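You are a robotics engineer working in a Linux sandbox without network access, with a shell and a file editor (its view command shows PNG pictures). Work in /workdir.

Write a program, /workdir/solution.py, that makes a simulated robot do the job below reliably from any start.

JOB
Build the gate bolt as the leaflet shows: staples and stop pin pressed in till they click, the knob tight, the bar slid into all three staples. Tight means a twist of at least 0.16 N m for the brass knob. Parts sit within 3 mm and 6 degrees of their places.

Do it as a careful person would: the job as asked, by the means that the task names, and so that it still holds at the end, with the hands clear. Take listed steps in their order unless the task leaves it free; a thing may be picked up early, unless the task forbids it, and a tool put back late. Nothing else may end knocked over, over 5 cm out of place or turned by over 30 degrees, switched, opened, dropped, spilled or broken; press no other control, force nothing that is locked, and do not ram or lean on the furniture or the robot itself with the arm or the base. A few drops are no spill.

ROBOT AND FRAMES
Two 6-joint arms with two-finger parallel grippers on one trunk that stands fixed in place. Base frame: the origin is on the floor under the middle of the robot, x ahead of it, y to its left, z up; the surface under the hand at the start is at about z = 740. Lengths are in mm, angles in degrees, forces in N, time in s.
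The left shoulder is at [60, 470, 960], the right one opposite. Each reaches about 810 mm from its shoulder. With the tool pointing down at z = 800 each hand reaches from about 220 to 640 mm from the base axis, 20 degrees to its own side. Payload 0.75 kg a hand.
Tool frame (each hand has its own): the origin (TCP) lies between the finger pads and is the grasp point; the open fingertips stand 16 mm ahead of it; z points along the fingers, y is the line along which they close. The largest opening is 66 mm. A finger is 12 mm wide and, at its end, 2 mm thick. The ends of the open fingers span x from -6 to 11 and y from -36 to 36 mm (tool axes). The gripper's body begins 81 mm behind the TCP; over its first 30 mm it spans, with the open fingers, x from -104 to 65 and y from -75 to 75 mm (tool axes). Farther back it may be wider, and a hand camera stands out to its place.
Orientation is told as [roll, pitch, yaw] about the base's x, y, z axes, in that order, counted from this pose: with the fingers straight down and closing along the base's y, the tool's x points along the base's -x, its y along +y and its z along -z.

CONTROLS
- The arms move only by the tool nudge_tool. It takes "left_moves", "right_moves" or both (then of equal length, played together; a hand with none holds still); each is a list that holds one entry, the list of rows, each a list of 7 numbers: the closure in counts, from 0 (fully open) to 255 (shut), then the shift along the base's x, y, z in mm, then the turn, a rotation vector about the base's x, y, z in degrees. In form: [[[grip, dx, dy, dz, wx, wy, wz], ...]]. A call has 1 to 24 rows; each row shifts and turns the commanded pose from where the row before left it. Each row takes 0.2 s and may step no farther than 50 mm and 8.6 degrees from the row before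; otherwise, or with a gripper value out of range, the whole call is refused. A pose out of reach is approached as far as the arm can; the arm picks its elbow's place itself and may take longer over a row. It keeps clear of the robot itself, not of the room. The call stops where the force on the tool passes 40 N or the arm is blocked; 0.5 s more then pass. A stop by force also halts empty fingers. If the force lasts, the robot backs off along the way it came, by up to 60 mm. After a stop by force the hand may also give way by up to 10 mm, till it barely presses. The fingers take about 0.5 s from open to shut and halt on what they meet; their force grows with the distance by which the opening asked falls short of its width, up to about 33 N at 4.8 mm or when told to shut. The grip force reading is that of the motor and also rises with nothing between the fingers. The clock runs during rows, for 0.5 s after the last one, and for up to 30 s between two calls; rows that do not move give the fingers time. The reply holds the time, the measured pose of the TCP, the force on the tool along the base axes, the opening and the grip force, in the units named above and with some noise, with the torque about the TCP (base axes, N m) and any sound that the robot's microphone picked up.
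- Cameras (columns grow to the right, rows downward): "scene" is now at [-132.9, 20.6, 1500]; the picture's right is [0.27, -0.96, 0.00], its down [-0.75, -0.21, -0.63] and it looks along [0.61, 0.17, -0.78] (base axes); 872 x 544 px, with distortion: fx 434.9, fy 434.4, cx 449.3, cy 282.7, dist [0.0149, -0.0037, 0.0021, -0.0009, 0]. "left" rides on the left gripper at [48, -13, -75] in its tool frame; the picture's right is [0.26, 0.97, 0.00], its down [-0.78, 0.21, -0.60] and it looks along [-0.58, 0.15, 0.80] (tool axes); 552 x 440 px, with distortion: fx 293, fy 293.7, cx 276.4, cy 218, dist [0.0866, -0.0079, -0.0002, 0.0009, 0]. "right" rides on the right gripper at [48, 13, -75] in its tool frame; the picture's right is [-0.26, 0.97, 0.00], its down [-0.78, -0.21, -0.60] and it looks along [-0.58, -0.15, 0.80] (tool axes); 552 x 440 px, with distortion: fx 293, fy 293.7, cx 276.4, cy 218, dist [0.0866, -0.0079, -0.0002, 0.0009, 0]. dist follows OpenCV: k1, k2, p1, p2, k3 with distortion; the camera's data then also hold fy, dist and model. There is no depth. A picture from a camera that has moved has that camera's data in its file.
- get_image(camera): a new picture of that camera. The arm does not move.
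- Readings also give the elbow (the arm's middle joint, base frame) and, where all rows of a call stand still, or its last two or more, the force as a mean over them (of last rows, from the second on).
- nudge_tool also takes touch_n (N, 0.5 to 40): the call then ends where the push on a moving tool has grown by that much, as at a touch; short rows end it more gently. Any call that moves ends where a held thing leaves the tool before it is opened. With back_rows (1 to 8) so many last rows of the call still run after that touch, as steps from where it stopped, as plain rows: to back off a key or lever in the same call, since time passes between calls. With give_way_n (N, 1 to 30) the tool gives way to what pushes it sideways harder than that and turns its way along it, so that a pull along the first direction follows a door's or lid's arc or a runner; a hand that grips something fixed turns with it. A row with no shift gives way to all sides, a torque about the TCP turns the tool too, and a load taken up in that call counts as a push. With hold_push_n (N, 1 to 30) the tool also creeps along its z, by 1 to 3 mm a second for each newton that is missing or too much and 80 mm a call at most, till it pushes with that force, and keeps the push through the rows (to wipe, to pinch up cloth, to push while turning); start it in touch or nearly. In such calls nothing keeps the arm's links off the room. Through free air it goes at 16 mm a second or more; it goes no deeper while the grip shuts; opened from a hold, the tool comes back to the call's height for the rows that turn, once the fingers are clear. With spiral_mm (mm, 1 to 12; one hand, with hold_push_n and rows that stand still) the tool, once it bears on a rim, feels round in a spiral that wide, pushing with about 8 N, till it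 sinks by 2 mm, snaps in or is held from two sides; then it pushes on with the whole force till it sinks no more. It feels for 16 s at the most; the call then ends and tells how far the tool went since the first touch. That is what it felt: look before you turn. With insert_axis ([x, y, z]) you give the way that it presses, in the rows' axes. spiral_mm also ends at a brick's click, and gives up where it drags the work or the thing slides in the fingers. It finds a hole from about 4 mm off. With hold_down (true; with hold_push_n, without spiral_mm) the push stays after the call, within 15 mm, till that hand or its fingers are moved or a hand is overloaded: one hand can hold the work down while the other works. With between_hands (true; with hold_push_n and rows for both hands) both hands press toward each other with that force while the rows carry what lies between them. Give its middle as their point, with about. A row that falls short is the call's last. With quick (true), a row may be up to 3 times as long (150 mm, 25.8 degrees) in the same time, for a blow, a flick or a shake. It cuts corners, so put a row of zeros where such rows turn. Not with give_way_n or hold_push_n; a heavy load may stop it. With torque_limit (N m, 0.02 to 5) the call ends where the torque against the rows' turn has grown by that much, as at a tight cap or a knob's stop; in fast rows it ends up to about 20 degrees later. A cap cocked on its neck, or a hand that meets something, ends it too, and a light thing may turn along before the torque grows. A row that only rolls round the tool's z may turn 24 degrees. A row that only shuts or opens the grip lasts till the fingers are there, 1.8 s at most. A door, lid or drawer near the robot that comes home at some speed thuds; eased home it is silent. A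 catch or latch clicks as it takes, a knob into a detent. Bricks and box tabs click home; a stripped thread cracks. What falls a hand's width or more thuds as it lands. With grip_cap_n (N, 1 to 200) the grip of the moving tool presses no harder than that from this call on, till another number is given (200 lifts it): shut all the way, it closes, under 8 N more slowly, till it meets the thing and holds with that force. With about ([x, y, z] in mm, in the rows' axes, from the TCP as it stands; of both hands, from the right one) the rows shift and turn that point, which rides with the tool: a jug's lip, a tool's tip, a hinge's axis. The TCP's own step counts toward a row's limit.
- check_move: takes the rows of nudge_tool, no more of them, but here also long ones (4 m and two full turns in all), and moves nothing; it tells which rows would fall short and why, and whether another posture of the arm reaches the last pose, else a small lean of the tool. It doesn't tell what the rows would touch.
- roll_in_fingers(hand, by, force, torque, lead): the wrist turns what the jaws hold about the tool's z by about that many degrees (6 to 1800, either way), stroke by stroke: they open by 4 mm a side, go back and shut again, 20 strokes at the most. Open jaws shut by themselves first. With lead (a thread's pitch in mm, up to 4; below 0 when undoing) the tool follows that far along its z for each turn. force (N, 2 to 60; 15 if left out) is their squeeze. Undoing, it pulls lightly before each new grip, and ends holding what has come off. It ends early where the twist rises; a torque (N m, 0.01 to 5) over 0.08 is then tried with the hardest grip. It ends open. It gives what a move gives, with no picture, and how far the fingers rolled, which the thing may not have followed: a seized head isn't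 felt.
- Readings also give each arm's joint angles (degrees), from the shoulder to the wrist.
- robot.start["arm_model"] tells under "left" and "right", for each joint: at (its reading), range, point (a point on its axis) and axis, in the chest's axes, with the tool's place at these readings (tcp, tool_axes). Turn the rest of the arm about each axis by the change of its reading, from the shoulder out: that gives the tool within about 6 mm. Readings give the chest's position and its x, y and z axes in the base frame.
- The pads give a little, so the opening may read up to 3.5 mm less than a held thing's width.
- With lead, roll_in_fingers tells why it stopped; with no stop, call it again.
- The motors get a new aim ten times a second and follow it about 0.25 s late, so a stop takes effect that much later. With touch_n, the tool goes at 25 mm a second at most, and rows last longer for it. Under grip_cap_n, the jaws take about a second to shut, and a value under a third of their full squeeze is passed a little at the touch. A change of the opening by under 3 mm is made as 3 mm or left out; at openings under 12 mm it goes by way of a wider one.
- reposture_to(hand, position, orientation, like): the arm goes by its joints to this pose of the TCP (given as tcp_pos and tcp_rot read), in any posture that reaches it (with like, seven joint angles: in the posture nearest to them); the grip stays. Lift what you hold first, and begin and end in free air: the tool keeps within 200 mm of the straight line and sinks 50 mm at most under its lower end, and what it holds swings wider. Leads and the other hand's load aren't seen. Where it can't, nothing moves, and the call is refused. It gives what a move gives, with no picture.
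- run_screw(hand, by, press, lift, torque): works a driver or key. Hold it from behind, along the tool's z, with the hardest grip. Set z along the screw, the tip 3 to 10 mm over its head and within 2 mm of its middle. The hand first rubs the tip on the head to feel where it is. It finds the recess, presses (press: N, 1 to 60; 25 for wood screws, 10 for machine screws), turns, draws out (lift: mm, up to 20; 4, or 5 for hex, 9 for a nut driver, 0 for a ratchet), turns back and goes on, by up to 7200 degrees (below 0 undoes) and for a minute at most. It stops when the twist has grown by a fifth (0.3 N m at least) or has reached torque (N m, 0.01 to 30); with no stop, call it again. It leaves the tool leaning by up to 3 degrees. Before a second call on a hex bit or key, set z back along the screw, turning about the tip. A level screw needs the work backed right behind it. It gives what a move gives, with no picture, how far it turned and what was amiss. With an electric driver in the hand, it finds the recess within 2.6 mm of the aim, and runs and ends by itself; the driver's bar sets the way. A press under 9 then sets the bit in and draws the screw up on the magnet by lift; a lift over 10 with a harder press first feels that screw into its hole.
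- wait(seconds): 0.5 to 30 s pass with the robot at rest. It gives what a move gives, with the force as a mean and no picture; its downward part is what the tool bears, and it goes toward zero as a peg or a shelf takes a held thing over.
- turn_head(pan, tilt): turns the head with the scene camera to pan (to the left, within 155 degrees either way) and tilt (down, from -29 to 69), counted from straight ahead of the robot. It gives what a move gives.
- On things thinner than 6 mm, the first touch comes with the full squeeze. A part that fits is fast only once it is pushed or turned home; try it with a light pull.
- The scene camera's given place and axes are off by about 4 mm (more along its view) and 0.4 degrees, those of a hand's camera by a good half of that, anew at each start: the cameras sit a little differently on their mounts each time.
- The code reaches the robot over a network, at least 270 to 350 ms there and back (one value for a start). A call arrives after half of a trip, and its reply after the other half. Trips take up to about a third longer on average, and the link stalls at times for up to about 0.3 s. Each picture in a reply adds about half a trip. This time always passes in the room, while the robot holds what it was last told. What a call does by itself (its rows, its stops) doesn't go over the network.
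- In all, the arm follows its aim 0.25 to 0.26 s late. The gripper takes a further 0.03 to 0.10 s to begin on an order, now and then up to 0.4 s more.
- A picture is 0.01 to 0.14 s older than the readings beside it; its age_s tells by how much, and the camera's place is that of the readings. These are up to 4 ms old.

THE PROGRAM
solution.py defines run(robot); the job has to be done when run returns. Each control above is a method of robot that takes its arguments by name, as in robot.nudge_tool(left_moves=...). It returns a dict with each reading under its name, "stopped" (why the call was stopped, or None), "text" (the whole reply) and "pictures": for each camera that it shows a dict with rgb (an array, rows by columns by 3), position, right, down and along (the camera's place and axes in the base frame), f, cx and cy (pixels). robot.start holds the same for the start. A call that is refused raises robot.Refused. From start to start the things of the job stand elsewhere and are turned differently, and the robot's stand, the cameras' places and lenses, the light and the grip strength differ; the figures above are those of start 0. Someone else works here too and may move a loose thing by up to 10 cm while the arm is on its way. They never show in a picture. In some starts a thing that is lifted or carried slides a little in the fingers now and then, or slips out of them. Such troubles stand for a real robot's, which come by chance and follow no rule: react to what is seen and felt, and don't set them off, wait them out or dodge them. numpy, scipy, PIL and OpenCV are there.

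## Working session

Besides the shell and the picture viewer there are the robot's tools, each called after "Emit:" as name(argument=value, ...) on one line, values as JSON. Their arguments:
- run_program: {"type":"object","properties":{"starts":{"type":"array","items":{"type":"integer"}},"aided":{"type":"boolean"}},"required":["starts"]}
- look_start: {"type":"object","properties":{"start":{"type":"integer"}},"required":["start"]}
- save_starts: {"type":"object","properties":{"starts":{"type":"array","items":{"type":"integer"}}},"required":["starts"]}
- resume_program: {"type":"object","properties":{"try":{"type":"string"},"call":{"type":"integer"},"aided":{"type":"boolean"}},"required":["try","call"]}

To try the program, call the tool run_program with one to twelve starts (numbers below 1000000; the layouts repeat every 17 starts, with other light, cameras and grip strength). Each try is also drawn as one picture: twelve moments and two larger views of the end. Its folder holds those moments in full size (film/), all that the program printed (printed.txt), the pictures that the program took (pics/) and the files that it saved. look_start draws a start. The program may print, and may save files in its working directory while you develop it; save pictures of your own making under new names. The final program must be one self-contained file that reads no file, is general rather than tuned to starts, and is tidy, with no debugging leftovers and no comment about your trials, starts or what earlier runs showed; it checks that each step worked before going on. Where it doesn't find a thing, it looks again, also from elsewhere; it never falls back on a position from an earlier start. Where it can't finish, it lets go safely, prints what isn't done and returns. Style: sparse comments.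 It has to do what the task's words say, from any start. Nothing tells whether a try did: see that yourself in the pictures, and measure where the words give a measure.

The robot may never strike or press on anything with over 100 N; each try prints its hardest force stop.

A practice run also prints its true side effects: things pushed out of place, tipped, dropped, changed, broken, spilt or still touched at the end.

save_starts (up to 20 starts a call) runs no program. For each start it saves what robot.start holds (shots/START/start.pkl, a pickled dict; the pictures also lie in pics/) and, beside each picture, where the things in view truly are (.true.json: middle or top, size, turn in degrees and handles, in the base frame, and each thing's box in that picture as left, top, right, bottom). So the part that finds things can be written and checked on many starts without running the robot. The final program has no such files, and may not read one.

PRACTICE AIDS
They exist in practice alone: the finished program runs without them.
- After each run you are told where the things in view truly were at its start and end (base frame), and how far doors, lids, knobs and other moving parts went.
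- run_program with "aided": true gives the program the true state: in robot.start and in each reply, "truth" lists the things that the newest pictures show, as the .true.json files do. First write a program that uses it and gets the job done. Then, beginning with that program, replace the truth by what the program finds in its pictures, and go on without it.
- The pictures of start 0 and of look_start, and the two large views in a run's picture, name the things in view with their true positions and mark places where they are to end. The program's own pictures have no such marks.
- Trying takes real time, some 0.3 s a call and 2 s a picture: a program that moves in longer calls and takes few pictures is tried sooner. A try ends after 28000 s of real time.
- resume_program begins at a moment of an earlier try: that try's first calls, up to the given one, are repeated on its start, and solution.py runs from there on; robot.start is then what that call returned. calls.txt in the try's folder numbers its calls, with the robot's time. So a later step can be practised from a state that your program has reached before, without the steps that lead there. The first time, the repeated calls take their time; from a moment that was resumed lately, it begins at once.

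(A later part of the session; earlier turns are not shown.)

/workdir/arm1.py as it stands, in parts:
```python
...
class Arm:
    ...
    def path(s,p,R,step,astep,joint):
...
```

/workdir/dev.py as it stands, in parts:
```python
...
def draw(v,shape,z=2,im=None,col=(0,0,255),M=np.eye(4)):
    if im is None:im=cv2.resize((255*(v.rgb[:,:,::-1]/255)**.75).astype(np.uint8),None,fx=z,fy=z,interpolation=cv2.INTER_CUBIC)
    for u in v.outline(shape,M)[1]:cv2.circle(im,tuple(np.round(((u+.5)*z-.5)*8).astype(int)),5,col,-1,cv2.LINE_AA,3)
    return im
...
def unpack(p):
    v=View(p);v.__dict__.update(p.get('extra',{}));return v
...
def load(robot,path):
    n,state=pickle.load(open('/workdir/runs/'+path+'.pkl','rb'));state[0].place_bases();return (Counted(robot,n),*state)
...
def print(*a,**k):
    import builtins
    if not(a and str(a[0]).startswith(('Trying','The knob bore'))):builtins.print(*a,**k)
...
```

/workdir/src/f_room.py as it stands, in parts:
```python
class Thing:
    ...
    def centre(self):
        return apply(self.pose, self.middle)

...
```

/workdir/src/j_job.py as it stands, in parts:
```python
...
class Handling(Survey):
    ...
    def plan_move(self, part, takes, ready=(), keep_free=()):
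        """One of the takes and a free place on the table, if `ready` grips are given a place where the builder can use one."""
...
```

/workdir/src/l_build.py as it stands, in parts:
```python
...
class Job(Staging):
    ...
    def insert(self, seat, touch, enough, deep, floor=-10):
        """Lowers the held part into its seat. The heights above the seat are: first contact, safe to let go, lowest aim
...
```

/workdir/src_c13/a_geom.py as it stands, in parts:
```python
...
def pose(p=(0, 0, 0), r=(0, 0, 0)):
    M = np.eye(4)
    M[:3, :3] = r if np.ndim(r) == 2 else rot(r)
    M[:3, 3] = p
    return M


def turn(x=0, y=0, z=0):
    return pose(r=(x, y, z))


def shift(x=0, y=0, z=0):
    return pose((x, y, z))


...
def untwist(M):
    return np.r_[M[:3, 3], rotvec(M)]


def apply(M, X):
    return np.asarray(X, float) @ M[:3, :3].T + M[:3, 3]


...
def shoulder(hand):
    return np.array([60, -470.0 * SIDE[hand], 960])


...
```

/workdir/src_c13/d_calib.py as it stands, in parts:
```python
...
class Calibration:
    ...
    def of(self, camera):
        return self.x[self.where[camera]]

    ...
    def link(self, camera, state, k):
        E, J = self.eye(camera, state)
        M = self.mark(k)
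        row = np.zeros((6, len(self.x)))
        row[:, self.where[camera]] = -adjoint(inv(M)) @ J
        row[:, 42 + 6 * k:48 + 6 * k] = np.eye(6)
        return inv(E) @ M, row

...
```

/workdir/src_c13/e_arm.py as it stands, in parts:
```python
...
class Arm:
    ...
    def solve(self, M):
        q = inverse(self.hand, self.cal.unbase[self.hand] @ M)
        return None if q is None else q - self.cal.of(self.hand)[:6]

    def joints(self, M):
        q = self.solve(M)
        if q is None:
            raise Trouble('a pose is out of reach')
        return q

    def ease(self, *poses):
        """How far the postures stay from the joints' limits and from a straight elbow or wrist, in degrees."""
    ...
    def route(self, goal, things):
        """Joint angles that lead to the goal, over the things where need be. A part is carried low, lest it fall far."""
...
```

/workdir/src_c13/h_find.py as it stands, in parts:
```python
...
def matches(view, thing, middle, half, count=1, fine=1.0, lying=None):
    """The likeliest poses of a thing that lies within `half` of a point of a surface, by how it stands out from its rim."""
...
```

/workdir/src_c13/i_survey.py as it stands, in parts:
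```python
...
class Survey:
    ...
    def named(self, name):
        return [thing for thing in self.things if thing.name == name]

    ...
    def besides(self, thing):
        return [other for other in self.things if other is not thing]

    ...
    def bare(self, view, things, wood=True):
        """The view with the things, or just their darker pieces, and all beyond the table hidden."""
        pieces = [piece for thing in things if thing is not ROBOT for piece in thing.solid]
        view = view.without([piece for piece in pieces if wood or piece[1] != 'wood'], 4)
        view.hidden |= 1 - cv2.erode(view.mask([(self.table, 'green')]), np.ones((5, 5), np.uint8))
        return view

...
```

```bash
cd /workdir && cat > /tmp/r169.py <<'EOF'
import sys;sys.path.insert(0,'/workdir')
from dev import *
import dev
dev.log=lambda *a:None
job=pickle.load(open('/workdir/runs/064_start169/ck_end.pkl','rb'))
print([(t.name,t.centre.round()) for t in job.things],job.builder.hand,job.left.part)
part=job.named('back plate')[0] if job.named('back plate') else job.left.part
part.pose=shift(493,396,740)@turn(z=5)
takes=job.takes(part)
arm,grip,landing,place=job.plan_move(part,takes,part.carry[:20:2])
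G=place@landing@grip.pose
print(arm.hand,G,arm.solve(G),arm.ease(G),arm.solve(shift(z=25)@G))
arm.q=arm.solve(shift(z=35)@part.pose@grip.pose);arm.part=part;arm.hold=inv(grip.pose)
try:arm.route(arm.joints(shift(z=25)@G),job.besides(part))
except Trouble:traceback.print_exc()
EOF
cd /tmp && python3 r169.py 2>&1 | tail -30
```

```text
Traceback (most recent call last):
  File "/tmp/r169.py", line 14, in <module>
    try:arm.route(arm.joints(shift(z=25)@G),job.besides(part))
        ~~~~~~~~~^^^^^^^^^^^^^^^^^^^^^^^^^^^^^^^^^^^^^^^^^^^^^
  File "/workdir/src/e_arm.py", line 153, in route
    drops = {height: self.sweep(self.raised(goal, height), goal)[::-1] + [goal] for height in lifts}
                                ~~~~~~~~~~~^^^^^^^^^^^^^^
  File "/workdir/src/e_arm.py", line 134, in raised
    return np.clip(q + wrap(self.joints(M) - q), *LIMITS) if height else q
                            ~~~~~~~~~~~^^^
  File "/workdir/src/e_arm.py", line 53, in joints
    raise Trouble('a pose is out of reach')
dev.Trouble: a pose is out of reach
[('robot', array([102.,   0., 800.])), ('leaflet', array([ 803., -107.,  878.])), ('board', array([ 467., -194.,  759.])), ('rack', array([ 355., -297.,  752.])), ('rest', array([506., 212., 747.])), ('bar', array([322.,  49., 753.])), ('keeper plate', array([508., 148., 749.])), ('knob', array([ 377., -162.,  753.])), ('staple', array([ 310., -123.,  748.])), ('staple', array([ 581., -352.,  747.])), ('pin', array([ 493., -396.,  748.])), ('staple', array([ 581., -264.,  747.]))] right <dev.Thing object at 0x7fcf3f14f110>
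left [[ -0.48  -0.87  -0.14 386.91]
 [ -0.83   0.5   -0.24   6.78]
 [  0.28   0.    -0.96 756.96]
 [  0.     0.     0.     1.  ]] [ 48.15  60.64  50.27  14.15  62.74 107.48] 10.71930306074475 [ 48.17  58.16  50.21  13.83  65.18 108.27]
```

```bash
cd /workdir && cat src/d_calib.py; cat > /tmp/r2.py <<'EOF'
import sys;sys.path.insert(0,'/workdir')
from dev import *
for f in sorted(glob.glob('/workdir/runs/06[134]_start*/ck_end.pkl')):
    job=pickle.load(open(f,'rb'))
    print(f[14:26],*[(apply(job.cal.base[h],shoulder(h))-shoulder(h)).round() for h in SIDE],*[job.cal.of(h)[:6].round(1) for h in SIDE])
EOF
cd /tmp && python3 r2.py
```

```text
ARM_DOUBT = np.array([1.5, 0.6, 0.7, 4, 2, 2.5] + [2, 2, 2.5, 0.3, 0.3, 0.3] + [3, 3, 3, 0.3, 0.3, 0.4])
HEAD_DOUBT = np.array([4, 4, 8, 0.5, 0.5, 0.5])
ON_TABLE = np.array([60, 60, 0.3, 0.05, 0.05, 20])
SIGHT_NOISE = np.diag([0.35, 0.35, 0.35, 0.08, 0.08, 0.08]) ** 2


class Calibration:
    """Joint zeros, camera mounts and arm bases, estimated together from all sightings of things that lie still."""

    def __init__(self):
        self.where = {'left': slice(0, 18), 'right': slice(18, 36), 'scene': slice(36, 42)}
        self.reset()

    def reset(self):
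        self.doubt = np.r_[ARM_DOUBT, ARM_DOUBT, HEAD_DOUBT]
        self.x = np.zeros(42)
        self.cov = np.diag(self.doubt ** 2)
        self.marks, self.sightings = [], []
        self.place_bases()

    def of(self, camera):
        return self.x[self.where[camera]]

    def place_bases(self):
        self.base = {hand: pose(shoulder(hand)) @ twist(self.of(hand)[12:]) @ pose(-shoulder(hand)) for hand in SIDE}
        self.unbase = {hand: inv(M) for hand, M in self.base.items()}

    def mount(self, hand):
        return MOUNT[hand] @ twist(self.of(hand)[6:12])

    def eye(self, camera, state):
        """The camera's true pose for its joint angles or told pose, and how that twists with the calibration."""
        if camera == 'scene':
            E = state @ twist(self.of(camera))
            return E, adjoint(E)
        M, points, axes = forward(camera, state + self.of(camera)[:6])
        E = self.base[camera] @ M @ self.mount(camera)
        return E, np.c_[np.c_[np.cross(points, axes) * RAD, axes].T, adjoint(E), adjoint(pose(shoulder(camera)))]

    def new_mark(self, M):
        self.marks.append(M)
        self.x = np.r_[self.x, np.zeros(6)]
        self.doubt = np.r_[self.doubt, ON_TABLE]
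        self.cov = np.block([[self.cov, np.zeros((len(self.cov), 6))], [np.zeros((6, len(self.cov))), np.diag(ON_TABLE ** 2)]])
        return len(self.marks) - 1

    def mark(self, k):
        return self.marks[k] @ twist(self.x[42 + 6 * k:48 + 6 * k])

    def link(self, camera, state, k):
        E, J = self.eye(camera, state)
        M = self.mark(k)
        row = np.zeros((6, len(self.x)))
        row[:, self.where[camera]] = -adjoint(inv(M)) @ J
        row[:, 42 + 6 * k:48 + 6 * k] = np.eye(6)
        return inv(E) @ M, row

    def expect(self, view, k):
        """The covariance of where mark k appears in this view, as shifts and turns along the room's axes."""
        row = self.link(view.camera, view.state, k)[1]
        A = adjoint(pose(r=self.mark(k)[:3, :3]))
        return A @ (row @ self.cov @ row.T + SIGHT_NOISE) @ A.T

    def surprise(self, camera, state, k):
        row = self.link(camera, state, k)[1]
        return np.linalg.slogdet(np.eye(6) + solve(SIGHT_NOISE, row @ self.cov @ row.T))[1]

    def add(self, view, k, found):
        A = adjoint(pose(r=found.pose[:3, :3]))
        noise = inv(A.T @ found.weight @ A + 1e-6 * np.eye(6)) + SIGHT_NOISE
        self.sightings.append((view.camera, view.state, k, inv(view.eye) @ found.pose, inv(noise)))
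        self.update()

    def update(self):
        for robust in (False, False, True, True):
            H = np.diag(1 / self.doubt ** 2)
            g = H @ self.x
            for camera, state, k, seen, weight in self.sightings:
                expected, row = self.link(camera, state, k)
                miss = untwist(inv(seen) @ expected)
                w = weight / (1 + miss @ weight @ miss / 25 if robust else 1)
                H += row.T @ w @ row
                g += row.T @ w @ miss
            self.cov = inv(H)
            self.x = self.x - self.cov @ g
            self.place_bases()
061_start155 [-1. -0.  0.] [1. 1. 0.] [ 1.2  0.3  0.3 -3.   0.1  2.5] [-0.9 -0.   0.1  2.2  2.6  0.8]
061_start156 [-0.  2. -0.] [ 2. -0.  0.] [-0.2  0.4 -0.5  0.7  1.7  0.4] [-1.  -0.   0.3  3.   1.9  2.5]
061_start157 [1. 2. 1.] [-1. -1. -0.] [-1.3  0.   0.2  2.   2.2  2.7] [-0.6 -0.2  0.1  4.1 -1.3  1.2]
061_start158 [ 0.  1. -1.] [-1. -1. -0.] [-0.1  0.1  0.1 -0.5  0.6  0.4] [-0.3  0.   0.1  1.8 -0.7  1.5]
061_start159 [ 1. -2.  1.] [-2.  2.  0.] [ 0.5  0.4  0.  -3.8  1.3  0.4] [ 0.2  0.2 -0.1  1.  -2.6  0.7]
061_start160 [-0. -2. -2.] [1. 2. 0.] [ 1.3  0.2 -0.6 -3.7  0.3 -1.1] [ 0.4 -0.1  0.4 -1.6  0.3 -5.1]
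061_start161 [ 1. -1. -1.] [-0.  0.  0.] [ 0.2  0.2 -0.5 -0.7  1.1  1.9] [ 0.3  0.2  0.6 -0.9 -1.1 -0.7]
061_start162 [ 0. -3. -0.] [-0.  2.  0.] [ 1.2 -0.2  0.4 -4.2  0.1  0.2] [ 0.6  0.   0.5 -1.9 -0.2  3. ]
061_start163 [ 0. -3. -2.] [-1.  3. -0.] [ 0.6 -0.2 -0.4 -3.7  1.1 -3.4] [ 1.4  0.   0.5 -3.1 -2.7 -1.1]
061_start164 [-0.  2. -1.] [-0. -1.  0.] [-1.3 -0.1  0.3  5.3 -1.5  1.8] [-0.4 -0.1  0.5 -0.5  0.9  2.7]
061_start165 [-1.  1. -0.] [ 2. -1. -1.] [-0.2  0.1  0.   2.  -2.2  2.3] [-1.2  0.  -0.1  2.1  1.6  1.3]
061_start166 [-1.  1. -0.] [ 1. -0. -2.] [ 0.7  0.  -0.4 -1.7 -0.1  2.6] [-0.9  0.1 -0.4  2.5  1.6  1.3]
063_start167 [-0. -2. -1.] [-1.  2.  1.] [ 1.1  0.6 -0.4 -4.2 -1.5  0.9] [ 0.5  0.4 -0.3 -1.1 -1.9 -0.5]
063_start168 [1. 1. 0.] [-2. -1. -0.] [-0.4  0.   0.3 -0.1  0.3 -2. ] [-0.   0.3  0.   1.4 -2.3 -1.9]
063_start169 [1. 1. 0.] [-0. -1. -0.] [-0.9 -0.2  0.3  2.   1.1 -1.9] [ 0.6 -0.3 -0.1 -0.9  0.   0.8]
063_start170 [ 1. -1. -0.] [-1.  1. -1.] [-1.   0.1 -0.   2.1  0.7  1.1] [ 1.  -0.2 -0.1 -2.7 -1.7 -0.5]
063_start171 [-1. -1. -1.] [ 0.  1. -1.] [ 0.   0.2 -0.  -0.4 -0.  -3. ] [-0.2 -0.2 -0.4  0.6  0.3 -4. ]
063_start172 [-1. -1. -0.] [2. 0. 0.] [ 1.   0.3  0.3 -3.   0.2  2.6] [-0.8 -0.   0.1  2.2  2.5  0.8]
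063_start173 [-0.  1. -1.] [ 2. -1.  0.] [-0.1  0.2 -0.4  0.8  1.7  0.3] [-1.1 -0.1  0.4  2.9  1.8  2.7]
063_start174 [2. 2. 0.] [-0. -2.  0.] [-1.3 -0.1  0.3  2.1  2.2  2.4] [-0.6 -0.1  0.1  4.1 -1.2  1.5]
063_start175 [0. 0. 0.] [-0. -1.  0.] [-0.1 -0.   0.2 -0.5  0.6  0.1] [-0.4 -0.   0.1  1.8 -0.7  1.4]
063_start176 [ 1. -2.  1.] [-2.  1.  1.] [ 0.3  0.3  0.  -3.9  1.3  0.2] [ 0.3  0.4 -0.2  1.  -2.6  0.6]
064_start169 [-1. 30. -1.] [  1. -26.  -1.] [ 3.  -0.5  0.6  1.9  1.3 -2.6] [ 0.3 -0.4 -0.1 -0.9  0.1  0.3]
064_start170 [ 1. -1.  0.] [-1.  1. -1.] [-1.   0.1 -0.   2.1  0.6  1.1] [ 1.  -0.3 -0.2 -2.7 -1.6 -0.5]
064_start174 [ 2.  2. -0.] [-0. -2.  0.] [-1.3 -0.1  0.3  2.1  2.3  2.4] [-0.6 -0.1  0.1  4.1 -1.2  1.5]
064_start176 [ 1. -2. -0.] [-2.  1.  0.] [ 0.3  0.2 -0.  -3.9  1.3  0. ] [ 0.3  0.3 -0.1  1.  -2.6  0.6]
064_start177 [-1. -2. -1.] [ 1.  1. -1.] [ 1.3  0.3 -0.6 -3.7  0.2 -1. ] [ 0.3 -0.1  0.3 -1.6  0.4 -5.2]
064_start178 [-1. -1. -1.] [-1.  0.  0.] [ 0.1  0.2 -0.5 -0.7  1.1  2. ] [ 0.3  0.2  0.5 -0.9 -1.1 -0.7]
064_start179 [ 0. -2. -0.] [ 1.  2. -0.] [ 1.3 -0.1  0.4 -4.2  0.1 -0.1] [ 0.6 -0.   0.4 -1.9 -0.2  2.8]
064_start180 [ 1. -3. -1.] [-1.  3. -0.] [ 0.8 -0.1 -0.5 -3.8  1.1 -2.8] [ 1.2 -0.   0.5 -3.1 -2.7 -1.1]
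064_start181 [-1.  1. -1.] [ 1. -1.  1.] [-1.3 -0.4  0.4  5.3 -1.4  1.7] [-0.3  0.1  0.4 -0.5  0.9  2.4]
064_start182 [-1.  2.  1.] [ 2. -1. -1.] [-0.1  0.   0.1  1.9 -2.2  2.4] [-1.3 -0.1 -0.   2.3  1.6  1.3]
```

```bash
cd /workdir && W=150 ./L 064_start169 'open_to|travel|send|settle' | grep -E -A1 'sight_mark|#####|INJECT|> pull|calibrate' | grep -v '^--' | grep -v '=== ck' | sed -n 1,90p
```

```text
##### find_the_board 0 t 0.0 real 0 cpu 1
  6-6 sight_mark View board[589 -99 759] => True 
      fit[16]x4 s=0.86 n=236 d= [-2.1 -6.7 -3.6 0.6 -0.7 1. ]
  10-10 sight_mark View board[ 580 -101 759] => True 
      fit[16]x1 s=0.98 n=212 d= [-6.1 -8.2 7.4 -1.8 -1.1 -1.9]
  13-13 sight_mark View board[ 580 -100 759] => True 
      fit[16]x1 s=0.95 n=297 d= [-1.2 0.2 -1.1 0.1 -0.2 0. ]
  16-16 sight_mark View board[ 579 -101 759] => True 
      fit[16]x1 s=0.91 n=282 d= [ 0. -0. -0.3 0.1 0.1 0. ]
  19-19 sight_mark View board[ 579 -101 759] => True 
      fit[16]x1 s=0.96 n=260 d= [ 0.2 0. 0.2 -0. 0.2 0. ]
  22-22 sight_mark View board[ 579 -101 759] => True 
      fit[16]x1 s=0.99 n=293 d= [-0.2 -0. -0.1 -0.1 -0.1 -0. ]
  24-24 sight_mark View board[ 579 -100 759] => True 
      fit[16]x1 s=0.94 n=280 d= [-0.4 0.8 0.3 -0. 0.1 -0. ]
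4-24 calibrate left 6 cpu3.1
  27-27 sight_mark View rack[ 350 -274 752] => True 
      fit[9]x4 s=0.98 n=176 d= [-3.5 2. 6.1 1. -0.9 -0.2]
  29-29 sight_mark View board[ 557 -112 759] => True 
      fit[16]x6 s=0.90 n=224 d= [-38. 25.4 -2. -0.7 0.1 -4.4]
  31-31 sight_mark View rack[ 367 -292 752] => True 
      fit[9]x1 s=0.92 n=183 d= [ 5.7 -4.1 0.7 -1.7 4.5 -1.8]
  34-34 sight_mark View board[ 552 -104 759] => True 
      fit[16]x1 s=0.96 n=171 d= [-7. 7.9 -3.6 -2.3 0. -0.4]
  36-36 sight_mark View rack[ 360 -297 752] => True 
      fit[9]x1 s=0.92 n=144 d= [-0.6 -4.9 1.2 -0.7 2.6 -0.5]
  39-39 sight_mark View rack[ 356 -299 752] => True 
      fit[9]x1 s=0.99 n=161 d= [ 0.5 0.6 -0.5 2.2 -1.1 -0.5]
  42-42 sight_mark View rack[ 356 -299 752] => True 
      fit[9]x1 s=0.82 n=238 d= [-2.3 -0.8 -1.8 0.7 2.9 -0.3]
  45-45 sight_mark View rack[ 355 -300 752] => True 
      fit[9]x1 s=0.97 n=181 d= [ 0. -1.1 0.3 -0.9 0.2 -0.3]
24-45 calibrate right (rack[ 355 -300 752],board[ 542 -101 759]) 7 cpu5.5
47-47 sight_mark View board[ 542 -101 759] => False 
    fit[16]x20 s=0.68 n=206 d= [-2.6 33.5 2.7 -0.2 0.5 -0.9]
47-47 sight_mark View rack[ 355 -297 752] => True 
    fit[9]x1 s=0.98 n=128 d= [ 0.6 30.1 -0.2 -0.3 -0.1 -0.7]
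##### find_the_parts 47 t 80.6 real 67 cpu 13
##### choose_an_arm 73 t 80.6 real 164 cpu 36
##### bring_the_board_within_reach 73 t 213.7 real 180 cpu 40
INJECT 94 pin at [ 486. -326. 786.] truth [([480.0, -267.0, 748.0], 90)]
  88-94 put_down => !! injected drop 
194 > pull (right,complex128,complex128,)
   see_board s=0.78 [-1. 1.3 -0.1 0. -0. -0. ]
    219-219 sight_mark View board[ 468 -195 759] => True 
        fit[16]x4 s=0.93 n=263 d= [-1.2 -1. 0.1 -0.2 0.4 1.8]
  216-219 calibrate right 0 
194-219 pull 
  222-222 sight_mark View board[ 467 -195 759] => True 
      fit[16]x1 s=0.98 n=206 d= [-0.1 0.2 0.3 -0.5 -0.5 -0.2]
  225-225 sight_mark View board[ 467 -194 759] => True 
      fit[16]x1 s=0.97 n=247 d= [-0.6 0.7 0.3 -0.3 0.5 -0.3]
  228-228 sight_mark View board[ 466 -194 759] => True 
      fit[16]x1 s=0.92 n=184 d= [-0.3 -0. -0.1 0.1 -0.3 -0. ]
  232-232 sight_mark View board[ 467 -194 759] => True 
      fit[16]x1 s=0.84 n=257 d= [ 1. -0.5 -0.8 0.4 -0.4 0.5]
219-232 calibrate right 4 cpu2.4

##### lay_the_back_plate_on_its_pegs 232 t 604.9 real 399 cpu 91
INJECT 290 back plate at [486. 359. 810.] truth [([502.0, 361.0, 755.0], 9)]
    284-290 put_down => !! injected drop 
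```

```bash
cd /workdir && cat > /tmp/r2.py <<'EOF'
import sys;sys.path.insert(0,'/workdir')
from dev import *
R=[]
for f in sorted(glob.glob('/workdir/runs/0[4-6]*_start*/ck_find_the_parts.pkl')):
    try:job=pickle.load(open(f,'rb'))
    except Exception as e:continue
    c=job.cal
    if len(c.x)<42 or not hasattr(c,'where'):continue
    z=(c.x/c.doubt)
    res=[float(m@w@m) for cam,st,k,seen,w in c.sightings for m in [untwist(inv(seen)@c.link(cam,st,k)[0])]]
    R.append((round(float(z[:42]@z[:42]),1),round(float(z[:36]@z[:36]),1),round(abs(z[:42]).max(),1),f[14:26],len(res),np.sort(res)[-3:].round()))
R.sort(key=lambda r:r[0]);print(len(R),R[len(R)//2]);[print(r) for r in R[-12:]]
print(sorted(R,key=lambda r:r[-1][-1])[-6:])
EOF
cd /tmp && python3 r2.py; cd /workdir; grep -A1 'sight_mark' runs/063_start169/log.txt | sed -n 22,28p | cut -c1-150
```

```text
142 (11.9, 9.7, np.float64(1.3), '063_start172', 16, array([2., 2., 3.]))
(19.2, 17.2, np.float64(1.9), '056_start120', 16, array([ 2.,  2., 11.]))
(19.9, 18.1, np.float64(2.5), '064_start181', 17, array([ 3., 12., 42.]))
(20.9, 19.6, np.float64(2.4), '058_start133', 16, array([ 4.,  7., 13.]))
(22.0, 20.1, np.float64(2.0), '059_start146', 17, array([1., 1., 5.]))
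(22.2, 21.2, np.float64(1.7), '053_start91/', 16, array([ 2.,  2., 20.]))
(22.2, 20.5, np.float64(3.1), '056_start115', 16, array([3., 3., 7.]))
(22.7, 21.2, np.float64(2.5), '059_start140', 16, array([ 2.,  3., 10.]))
(24.0, 23.6, np.float64(3.1), '057_start127', 16, array([ 1.,  5., 34.]))
(25.1, 22.1, np.float64(3.4), '063_start176', 16, array([ 2.,  2., 15.]))
(26.1, 23.1, np.float64(3.5), '064_start176', 16, array([ 2.,  6., 29.]))
(125.4, 119.8, np.float64(7.8), '060_start152', 16, array([ 5.,  7., 10.]))
(191.5, 180.7, np.float64(9.6), '064_start169', 16, array([ 8.,  9., 63.]))
[(11.0, 10.4, np.float64(1.6), '056_start119', 16, array([ 2.,  6., 79.])), (7.0, 6.1, np.float64(1.5), '050_start56/', 17, array([ 5., 11., 81.])), (18.3, 17.6, np.float64(2.9), '040_start1/c', 16, array([ 3., 24., 84.])), (9.8, 9.0, np.float64(1.1), '060_start153', 16, array([ 7., 33., 86.])), (10.8, 8.5, np.float64(1.5), '064_start178', 17, array([ 4., 13., 86.])), (10.8, 8.4, np.float64(1.3), '057_start130', 17, array([  2.,   5., 102.]))]
  27-27 sight_mark View rack[ 350 -274  752] => True  
      fit[9]x4 s=0.99 n=175 d= [-3.5  1.8  6.1  1.  -0.7 -0.1]
--
  29-29 sight_mark View board[589 -91 759] => True  
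      fit[16]x1 s=0.91 n=200 d= [13.5  3.6 -1.9 -0.7  0.1  0.8]
--
  33-33 sight_mark View rack[ 352 -270  752] => True  
```

```bash
cd /workdir && grep -A1 'sight_mark' runs/060_start152/log.txt | grep -v '^--' | sed -n 13,36p | cut -c1-150; sed -n 24,31p runs/064_start169/calls.txt | cut -c1-200;  W=200 ./L 064_start169 'open_to|send|settle' | sed -n 24,42p
```

```text
  24-24 sight_mark View board[ 579 -101  759] => True  
      fit[16]x1 s=0.94 n=277 d= [ 0.1 -0.6 -0.2  0.  -0.   0. ]
  27-27 sight_mark View rack[ 350 -275  752] => True  
      fit[9]x4 s=0.99 n=170 d= [-0.2  4.6  3.6  1.1 -1.3 -0.3]
  29-29 sight_mark View board[ 579 -101  759] => False  
      fit[16]x20 s=0.62 n=153 d= [31.9  8.1 -0.5 -1.5  3.1  0.6]
  32-32 sight_mark View board[606 -70 759] => True  
      fit[16]x2 s=0.84 n=250 d= [19.1 55.1 -2.  -0.2  0.8  0.8]
  34-34 sight_mark View rack[ 354 -290  752] => True  
      fit[9]x1 s=0.98 n=215 d= [ 9.5 -5.6  2.3 -3.8  0.2 -1.7]
  37-37 sight_mark View board[601 -65 759] => True  
      fit[16]x1 s=0.91 n=105 d= [-0.8  0.  -2.9 -1.8  0.2 -0.9]
  39-39 sight_mark View rack[ 354 -291  752] => True  
      fit[9]x1 s=0.96 n=216 d= [ 1.3  2.3 -0.6  1.5  1.8 -0.5]
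  42-42 sight_mark View board[597 -62 759] => True  
      fit[16]x1 s=0.96 n=250 d= [ 0.3  0.8 -1.  -0.8 -0.4 -0.7]
  44-44 sight_mark View rack[ 352 -292  752] => True  
      fit[9]x1 s=0.97 n=145 d= [-3.1  1.7 -2.4  0.6  0.  -0.2]
  47-47 sight_mark View rack[ 352 -292  752] => True  
      fit[9]x1 s=0.98 n=161 d= [-0.8  0.2 -0.1 -0.3  0.5  0. ]
49-49 sight_mark View board[596 -61 759] => False  
    fit[16]x20 s=0.64 n=200 d= [-5.8 22.3 10.5  0.5  0.8 -0. ]
49-49 sight_mark View rack[ 352 -290  752] => True  
    fit[9]x1 s=0.97 n=125 d= [-0.6 20.4  4.6 -0.2  0.2 -0.7]
24 74.8 s get_image
25 80.6 s nudge_tool
26 83.7 s nudge_tool
27 84.0 s get_image
28 89.8 s nudge_tool
29 90.1 s get_image
30 94.7 s nudge_tool
31 95.1 s get_image
  22-23 travel @[532.4 49.8 858.4] q[ 32. 51. 57. 33. 55. -50.] t74.3 
  24-24 sight_mark View board[ 579 -100 759] => True 
      fit[16]x1 s=0.94 n=280 d= [-0.4 0.8 0.3 -0. 0.1 -0. ]
4-24 calibrate left 6 cpu3.1
    24-25 travel @[ 250. 480. 1050.] q[ -3. -34. 121. -2. 89. -2.] t80.6 
  25-26 travel @[ 364.8 -307.1 952.1] q[ 15. 6. 108. 23. 77. 6.] t83.7 
  27-27 sight_mark View rack[ 350 -274 752] => True 
      fit[9]x4 s=0.98 n=176 d= [-3.5 2. 6.1 1. -0.9 -0.2]
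  27-28 travel @[ 574.5 -114.3 840.4] q[ 32. 52. 53. 13. 57. 135.] t89.8 
  29-29 sight_mark View board[ 557 -112 759] => True 
      fit[16]x6 s=0.90 n=224 d= [-38. 25.4 -2. -0.7 0.1 -4.4]
  29-30 travel @[ 340.6 -161.6 836.9] q[ 64. 36. 87. -25. 80. 147.] t94.7 
  31-31 sight_mark View rack[ 367 -292 752] => True 
      fit[9]x1 s=0.92 n=183 d= [ 5.7 -4.1 0.7 -1.7 4.5 -1.8]
  31-33 travel @[ 487.2 -145.3 835.7] q[ 51. 33. 99. -64. 35. -53.] t105.4 
  34-34 sight_mark View board[ 552 -104 759] => True 
      fit[16]x1 s=0.96 n=171 d= [-7. 7.9 -3.6 -2.3 0. -0.4]
  34-35 travel @[ 333.9 -169.1 824.3] q[ 63. 49. 73. -32. 99. 14.] t111.1 
  36-36 sight_mark View rack[ 360 -297 752] => True 
```

```bash
cd /workdir && W=170 ./L 064_start174 'open_to|travel|send|settle' | awk '$0 ~ /screw_the_knob/ {f=1} f' | sed -n 1,90p
```

```text
##### screw_the_knob_in 567 t 1275.9 real 668 cpu 93
=== ck screw_the_knob_in 567
567-567 knob_height knob[ 273 -252 753] => inf 
567 > fetch knob[ 273 -252 753] 
  567-573 examine knob[ 273 -252 753] => knob[ 271 -251 753] cpu2.9
      fit[9]x51 s=1.00 n=279 d= [-0.1 -0.3 0.2 -0. -0. -0. ]
      fit[4]x51 s=0.90 n=139 d= [ -8.1 2.3 -23.2 -2.6 2.4 -8.7]
  573 > move knob[ 271 -251 753] (grip(z[ 0.77 0. -0.64],o42,w1.00),grip(z[ 0.77 0. -0.64],o35,w0.80))
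    573-573 plan_move knob[ 271 -251 753] (grip(z[ 0.77 0. -0.64],o42,w1.00),grip(z[ 0.77 0. -0.64],o35,w0.80)) () => (right,grip(z[1. 0. 0.],o56,w0.30),@[-12.8 0. 13. ],
    573 > pick right knob[ 271 -251 753] grip(z[1. 0. 0.],o56,w0.30) @[-12.8 0. 13. ]
      576-576 confirm View knob[ 271 -251 753] => !! the knob has moved 
          fit[4]x1 s=0.00 n=94 d= [0. 0. 0. 0. 0. 0.]
    573-576 pick => !! the knob has moved 
  573-576 move => !! the knob has moved cpu2.8
567-576 fetch => !! the knob has moved cpu5.9
TROUBLE 576 screw_the_knob_in the knob has moved
576 > recover
  576 > let_go left
  576-577 let_go 
  577 > let_go right
  577-580 let_go 
  580-582 review 
      fit[47]x13 s=0.97 n=110 d= [ 0.3 -0.3 -0.2 -0. -0. -0.2]
      fit[9]x13 s=1.00 n=124 d= [ 0.1 0.4 0. -0. 0. 0.6]
      fit[6]x13 s=0.98 n=130 d= [ 1.9 -0. -0.1 -0. 0. -0.4]
  582 > seek
  582-582 seek 
  582 > disentangle knob[ 271 -251 753]
  582-582 disentangle 
576-582 recover 
582-582 knob_height knob[ 271 -251 753] => inf 
582 > fetch knob[ 271 -251 753] 
  582-587 examine knob[ 271 -251 753] cpu2.0
      fit[9]x51 s=1.00 n=336 d= [-0.4 -0.3 0.1 -0.1 -0. -0. ]
      fit[4]x51 s=0.06 n=152 d= [ 0.3 -6.3 -0. 0. -0. -1.8]
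  587 > seek
  587-660 seek => !! the knob is nowhere to be seen cpu11.4
582-660 fetch => !! the knob is nowhere to be seen cpu13.6
TROUBLE 660 screw_the_knob_in the knob is nowhere to be seen
660 > recover
  660 > let_go left
  660-661 let_go 
  661 > let_go right
  661-662 let_go 
  662-664 review 
      fit[47]x13 s=0.96 n=111 d= [ 0.3 -0.3 -0.1 -0. -0. -0.2]
      fit[9]x13 s=1.00 n=129 d= [-3.4 0.6 -0.1 -0. 0. 0.6]
      fit[6]x13 s=0.98 n=128 d= [-1.4 -0.2 -0.2 -0. 0. 0.6]
  664 > seek knob[ 271 -251 753]
    667-672 examine knob[ 271 -251 753] cpu2.5
        fit[9]x51 s=0.99 n=242 d= [ 0.5 0.5 -0.2 0.1 0. 0. ]
        fit[4]x51 s=0.04 n=134 d= [-1.1 4.7 -3.5 0.1 0.2 -0.3]
  664-736 seek => !! the knob is nowhere to be seen cpu13.6
660-736 recover => !! the knob is nowhere to be seen cpu14.4
736 > recover
  736 > let_go left
  736-737 let_go 
  737 > let_go right
  737-738 let_go 
  738-740 review 
      fit[47]x13 s=0.96 n=111 d= [ 0.3 -0.3 -0.2 -0. -0. -0.2]
      fit[9]x13 s=1.00 n=129 d= [ 0.1 0.2 -0. -0. 0. 0.6]
      fit[6]x13 s=0.98 n=128 d= [-1.4 -0.2 -0.2 -0. 0. 0.6]
  740 > seek knob[ 271 -251 753]
    742-746 examine knob[ 271 -251 753] => knob[ 232 -293 758] cpu2.6
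        fit[9]x51 s=1.00 n=203 d= [ 0.1 -0.3 -0. 0. 0. 0. ]
        fit[4]x51 s=0.69 n=111 d= [-1.2 1.3 -2.6 -8.1 -1.2 3.7]
  740-746 seek cpu3.0
  746 > disentangle knob[ 232 -293 758]
  746-746 disentangle 
736-746 recover cpu3.8
746-746 knob_height knob[ 232 -293 758] => inf 
746 > fetch knob[ 232 -293 758] 
  746-750 examine knob[ 232 -293 758] => knob[ 230 -307 754] 
      fit[4]x13 s=0.89 n=131 d= [ 5.1 -2. 0.7 0. -0. 26.1]
  750 > move knob[ 230 -307 754] (grip(z[ 0.77 0. -0.64],o42,w1.00),grip(z[ 0.77 0. -0.64],o35,w0.80))
    750-750 plan_move knob[ 230 -307 754] (grip(z[ 0.77 0. -0.64],o42,w1.00),grip(z[ 0.77 0. -0.64],o35,w0.80)) () => (right,grip(z[0.91 0.41 0. ],o56,w0.20),@[-12.8 0. 1
    750 > pick right knob[ 230 -307 754] grip(z[0.91 0.41 0. ],o56,w0.20) @[-12.8 0. 13. ]
      754-754 confirm View knob[ 230 -307 754] 
          fit[4]x1 s=0.91 n=110 d= [-0. 0.3 0. 0. -0. 0.4]
      755-760 creep @[ 233.6 -307.4 769.2] [ 3.5 0. 16.2] 4.50 [ 0. 0. -1.] => -0.63 miss [0.8 1.2 0.5 0.3 0.1 0.1] F[1.6, 1.4, -0.6] 
         tw 762 q6 -158.4 aim -160.4 [-0.04, 0.15, 0.05] [3.8, 1.8, 0.1] 39.7
    750-763 pick 
    763 > put_down right @[317. 0. 740.]
INJECT 769 knob at [ 229. -306. 806.] truth [([231.0, -281.0, 760.0], 180)]
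    763-769 put_down => !! injected drop 
  750-769 move => !! injected drop cpu4.2
746-769 fetch => !! injected drop cpu5.5
TROUBLE 769 screw_the_knob_in injected drop
769 > recover
```

```bash
cd /workdir && cat > /tmp/r3.py <<'EOF'
import sys;sys.path.insert(0,'/workdir')
from dev import *
job=pickle.load(open('/workdir/runs/064_start174/ck_end.pkl','rb'))
print(job.table[:,:2].round().tolist())
d=pickle.load(open(sorted(glob.glob('/workdir/runs/064_start174/v*_review.pkl'))[-2],'rb'))
v=unpack(d[0][0][0]);v.hidden*=0
b=job.bare(v,job.things)
im=draw(b,[],2);h=cv2.resize(b.hidden,None,fx=2,fy=2,interpolation=0)>0;im[h]=im[h]*.6+[90,0,0]
cv2.imwrite('/workdir/v/a.png',im[400:,600:])
print([(round(s,2),M[:3,3].round()) for s,M in matches(b,KINDS['knob'],MIDDLE,HALF,5)])
EOF
cd /tmp && python3 r3.py
```

```text
[[850.0, 672.0], [630.0, 672.0], [414.0, 668.0], [278.0, 664.0], [250.0, 660.0], [250.0, -496.0], [602.0, -496.0], [806.0, -492.0], [850.0, -488.0]]
[(0.03, array([ 263., -280.,  753.])), (0.0, array([ 285., -280.,  753.])), (0.0, array([ 256., -313.,  753.])), (0.0, array([ 268., -424.,  753.])), (0.0, array([ 264., -350.,  753.]))]
```

View /workdir/v/a.png

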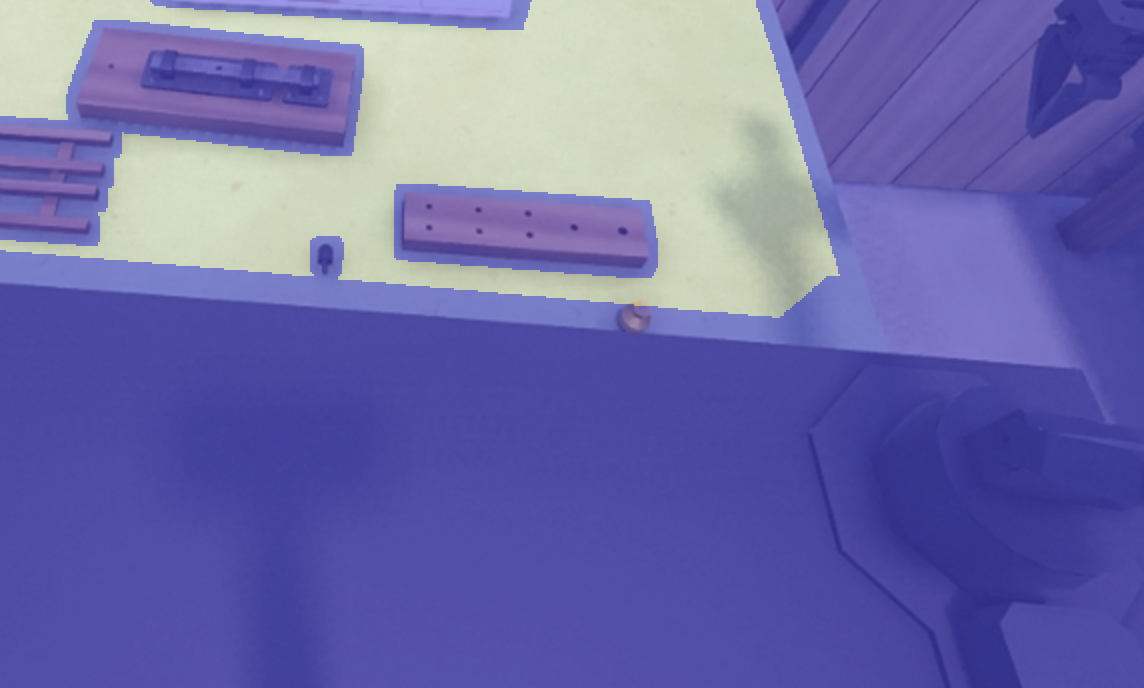

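```bash
cd /workdir && W=210 ./L 064_start177 'open_to|send|fit\[' | awk '$1 ~ /^(18[0-9]|19[0-9]|20[0-9]|21[0-2])(-|$)/' | head -40; echo ......; W=210 ./L 064_start177 'open_to|send|fit\[|travel|settle|creep' | awk '$1 ~ /^(79[0-9]|8[0-9][0-9]|9[0-9][0-9]|10[0-2][0-9])(-|$)/' | grep -v 'plan_move\|let_go' | head -70
```

```text
  181 > seek back plate[554 266 742]
    182-183 travel @[541.5 305.1 949.8] q[ 9. 31. 73. 28. 78. 34.] t486.7 
      184-185 travel @[561.5 359.7 883.7] q[ 3. 29. 85. 30. 57. 50.] t490.1 
      186-187 travel @[568.4 271.9 871.5] q[ 25. 43. 61. -12. 76. 91.] t493.9 
    184-188 examine back plate[578 335 742] => back plate[580 337 742] 
  181-188 seek cpu2.0
188 > fetch back plate[580 337 742] (@[-10. 0. 0.],@[-10. 0. 0.]) (@[-10. 0. 0.],@[-10. 0. 0.])
    188-189 travel @[553.1 349.8 883.4] q[ 8. 22. 97. 21. 41. 88.] t498.6 
    190-191 travel @[538.2 332.6 838.5] q[ 13. 24. 105. 13. 26. 40.] t502.6 
  188-192 examine back plate[580 337 742] => back plate[579 337 743] 
  192 > move back plate[579 337 743] (grip(z[ 0. 0. -1.],o66,w1.00),grip(z[ 0. 0. -1.],o66,w1.00),grip(z[-0.14 0. -0.99],o66,w0.89))
    192 > drag back plate[579 337 743]
      193-194 travel @[582.4 338.9 791.2] q[13. 48. 67. 4. 65. 44.] t508.1 
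      194-195 settle @[582.4 338.9 769.2] 1 2 [ 3.5 0. 16.2] miss [-0.6 0.5 1.7 -0.1 0.1 -0.2] F[-2.9, 0.6, -1.1] 
      195-203 creep @[582.4 338.9 758.2] [ 3.5 0. 16.2] => 2.59 miss [-4.2 1. -3.8 0.1 0.7 -0. ] F[0.3, 0.5, 0.8] 
    192-205 drag 
  192-205 move => True 
    206-207 travel @[556.1 367.5 883.7] q[ 5. 23. 95. 22. 42. 84.] t535.9 
    208-209 travel @[541.1 350.3 838.7] q[ 10. 24. 105. 15. 27. 36.] t540.0 
  205-210 examine back plate[582 355 743] => back plate[580 340 742] 
  210 > move back plate[580 340 742] (grip(z[ 0. 0. -1.],o66,w1.00),grip(z[ 0. 0. -1.],o66,w1.00),grip(z[-0.14 0. -0.99],o66,w0.89))
    210 > drag back plate[580 340 742]
      211-212 travel @[582.9 341.6 791. ] q[12. 48. 67. 4. 65. 45.] t546.0 
      212-214 settle @[582.9 341.6 769. ] 1 2 [ 3.5 -0. 16.2] miss [ 1. -0.2 0.9 -0.3 -0.2 0.1] F[-0.3, 0.6, -1.0] 
    210-223 drag 
  210-223 move => True 
188-333 fetch => @[-10. 0. 0.] cpu11.9
......
    793-793 unthread left 
800 > recover
  802-804 review 
  804 > seek bar[483 210 746]
      811-811 find_bore left bar[425 179 768] (View,View) => @[425.4 178.8 768. ] 
    807-811 examine bar[426 177 746] => bar[425 179 768] cpu3.1
  804-811 seek cpu3.9
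800-811 recover cpu4.6
811 > fetch bar[425 179 768] (@[-163. 0. 11.]) 
    815-815 find_bore left bar[426 180 768] (View,View) => @[426.4 180. 768.4] 
  811-815 examine bar[425 179 768] => bar[426 180 768] cpu2.7
  815 > turn_over bar[426 180 768]
  815-815 turn_over => False 
  815 > move bar[426 180 768] (grip(z[ 0. 0. -1.],o32,w1.00),grip(z[ 0. 0. -1.],o32,w1.00),grip(z[-0.17 0. -0.98],o32,w0.86))
    815 > drag bar[426 180 768]
    815-829 drag 
  815-829 move => True 
    835-835 find_bore left bar[415 188 765] (View,View) => @[415.3 187.7 764.7] 
  829-835 examine bar[409 186 768] => bar[415 188 765] cpu2.7
  835 > turn_over bar[415 188 765]
  835-835 turn_over => False 
  835 > move bar[415 188 765] (grip(z[ 0. 0. -1.],o32,w1.00),grip(z[ 0. 0. -1.],o32,w1.00),grip(z[-0.17 0. -0.98],o32,w0.86))
    835 > drag bar[415 188 765]
    835-852 drag 
  835-852 move => True 
    857-857 find_bore left bar[400 198 755] (View,View) => @[400. 198. 754.8] 
  852-857 examine bar[398 194 765] => bar[400 198 755] cpu2.6
  857 > turn_over bar[400 198 755]
    857 > pick left bar[400 198 755] grip(z[ 0.1 -0.22 0.97],o37,w0.12) @[0. 0. 7.]
      861-861 confirm View bar[400 197 755] 
    857-871 pick => !! the grip on the bar failed 
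  857-871 turn_over => !! the grip on the bar failed 
811-871 fetch => !! the grip on the bar failed cpu9.8
871 > recover
  874-877 review 
  877 > seek
  877-877 seek 
  877 > disentangle bar[400 197 755]
  877-877 disentangle 
871-877 recover 
877 > fetch bar[400 197 755] (@[-163. 0. 11.]) 
    882-882 find_bore left bar[412 185 754] (View,View) => @[411.8 185.5 754.3] 
  877-882 examine bar[400 197 755] => bar[412 185 754] cpu3.2
  882 > turn_over bar[412 185 754]
  882-882 turn_over => False 
  882 > move bar[412 185 754] (grip(z[ 0. 0. -1.],o32,w1.00),grip(z[ 0. 0. -1.],o32,w1.00),grip(z[-0.17 0. -0.98],o32,w0.86))
    882 > pick left bar[412 185 754] grip(z[-0.08 0.03 1. ],o31,w0.32) @[0. 0. 7.]
      885-885 confirm View bar[412 185 754] 
      893-893 unthread left 
    882-894 pick 
    894 > put_down left @[339. 132. 740.]
    894-903 put_down 
  882-903 move => True cpu11.9
    908-908 find_bore left bar[341 130 746] (View,View) => @[341.5 130.3 746.2] 
  903-908 examine bar[339 132 746] => bar[341 130 746] cpu1.5
  908 > turn_over bar[341 130 746]
  908-908 turn_over => False 
  908 > move bar[341 130 746] (grip(z[ 0. 0. -1.],o32,w1.00),grip(z[ 0. 0. -1.],o32,w1.00),grip(z[-0.17 0. -0.98],o32,w0.86))
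    908 > pick left bar[341 130 746] grip(z[-0. -0.01 1. ],o30,w0.33) @[0. 0. 7.]
      911-911 confirm View bar[341 130 746] 
      917-917 unthread left 
    908-918 pick 
    918 > put_down left @[339. 132. 740.]
    918-926 put_down 
  908-926 move => True cpu8.6
    931-931 find_bore left bar[342 132 746] (View,View) => @[341.8 131.9 745.9] 
  926-931 examine bar[339 132 746] => bar[342 132 746] cpu1.9
  931 > pick left bar[342 132 746] grip(z[ 0. 0. -1.],o32,w1.00) @[0. 0. 6.]
    935-935 confirm View bar[342 132 746] 
    945-945 unthread left 
```

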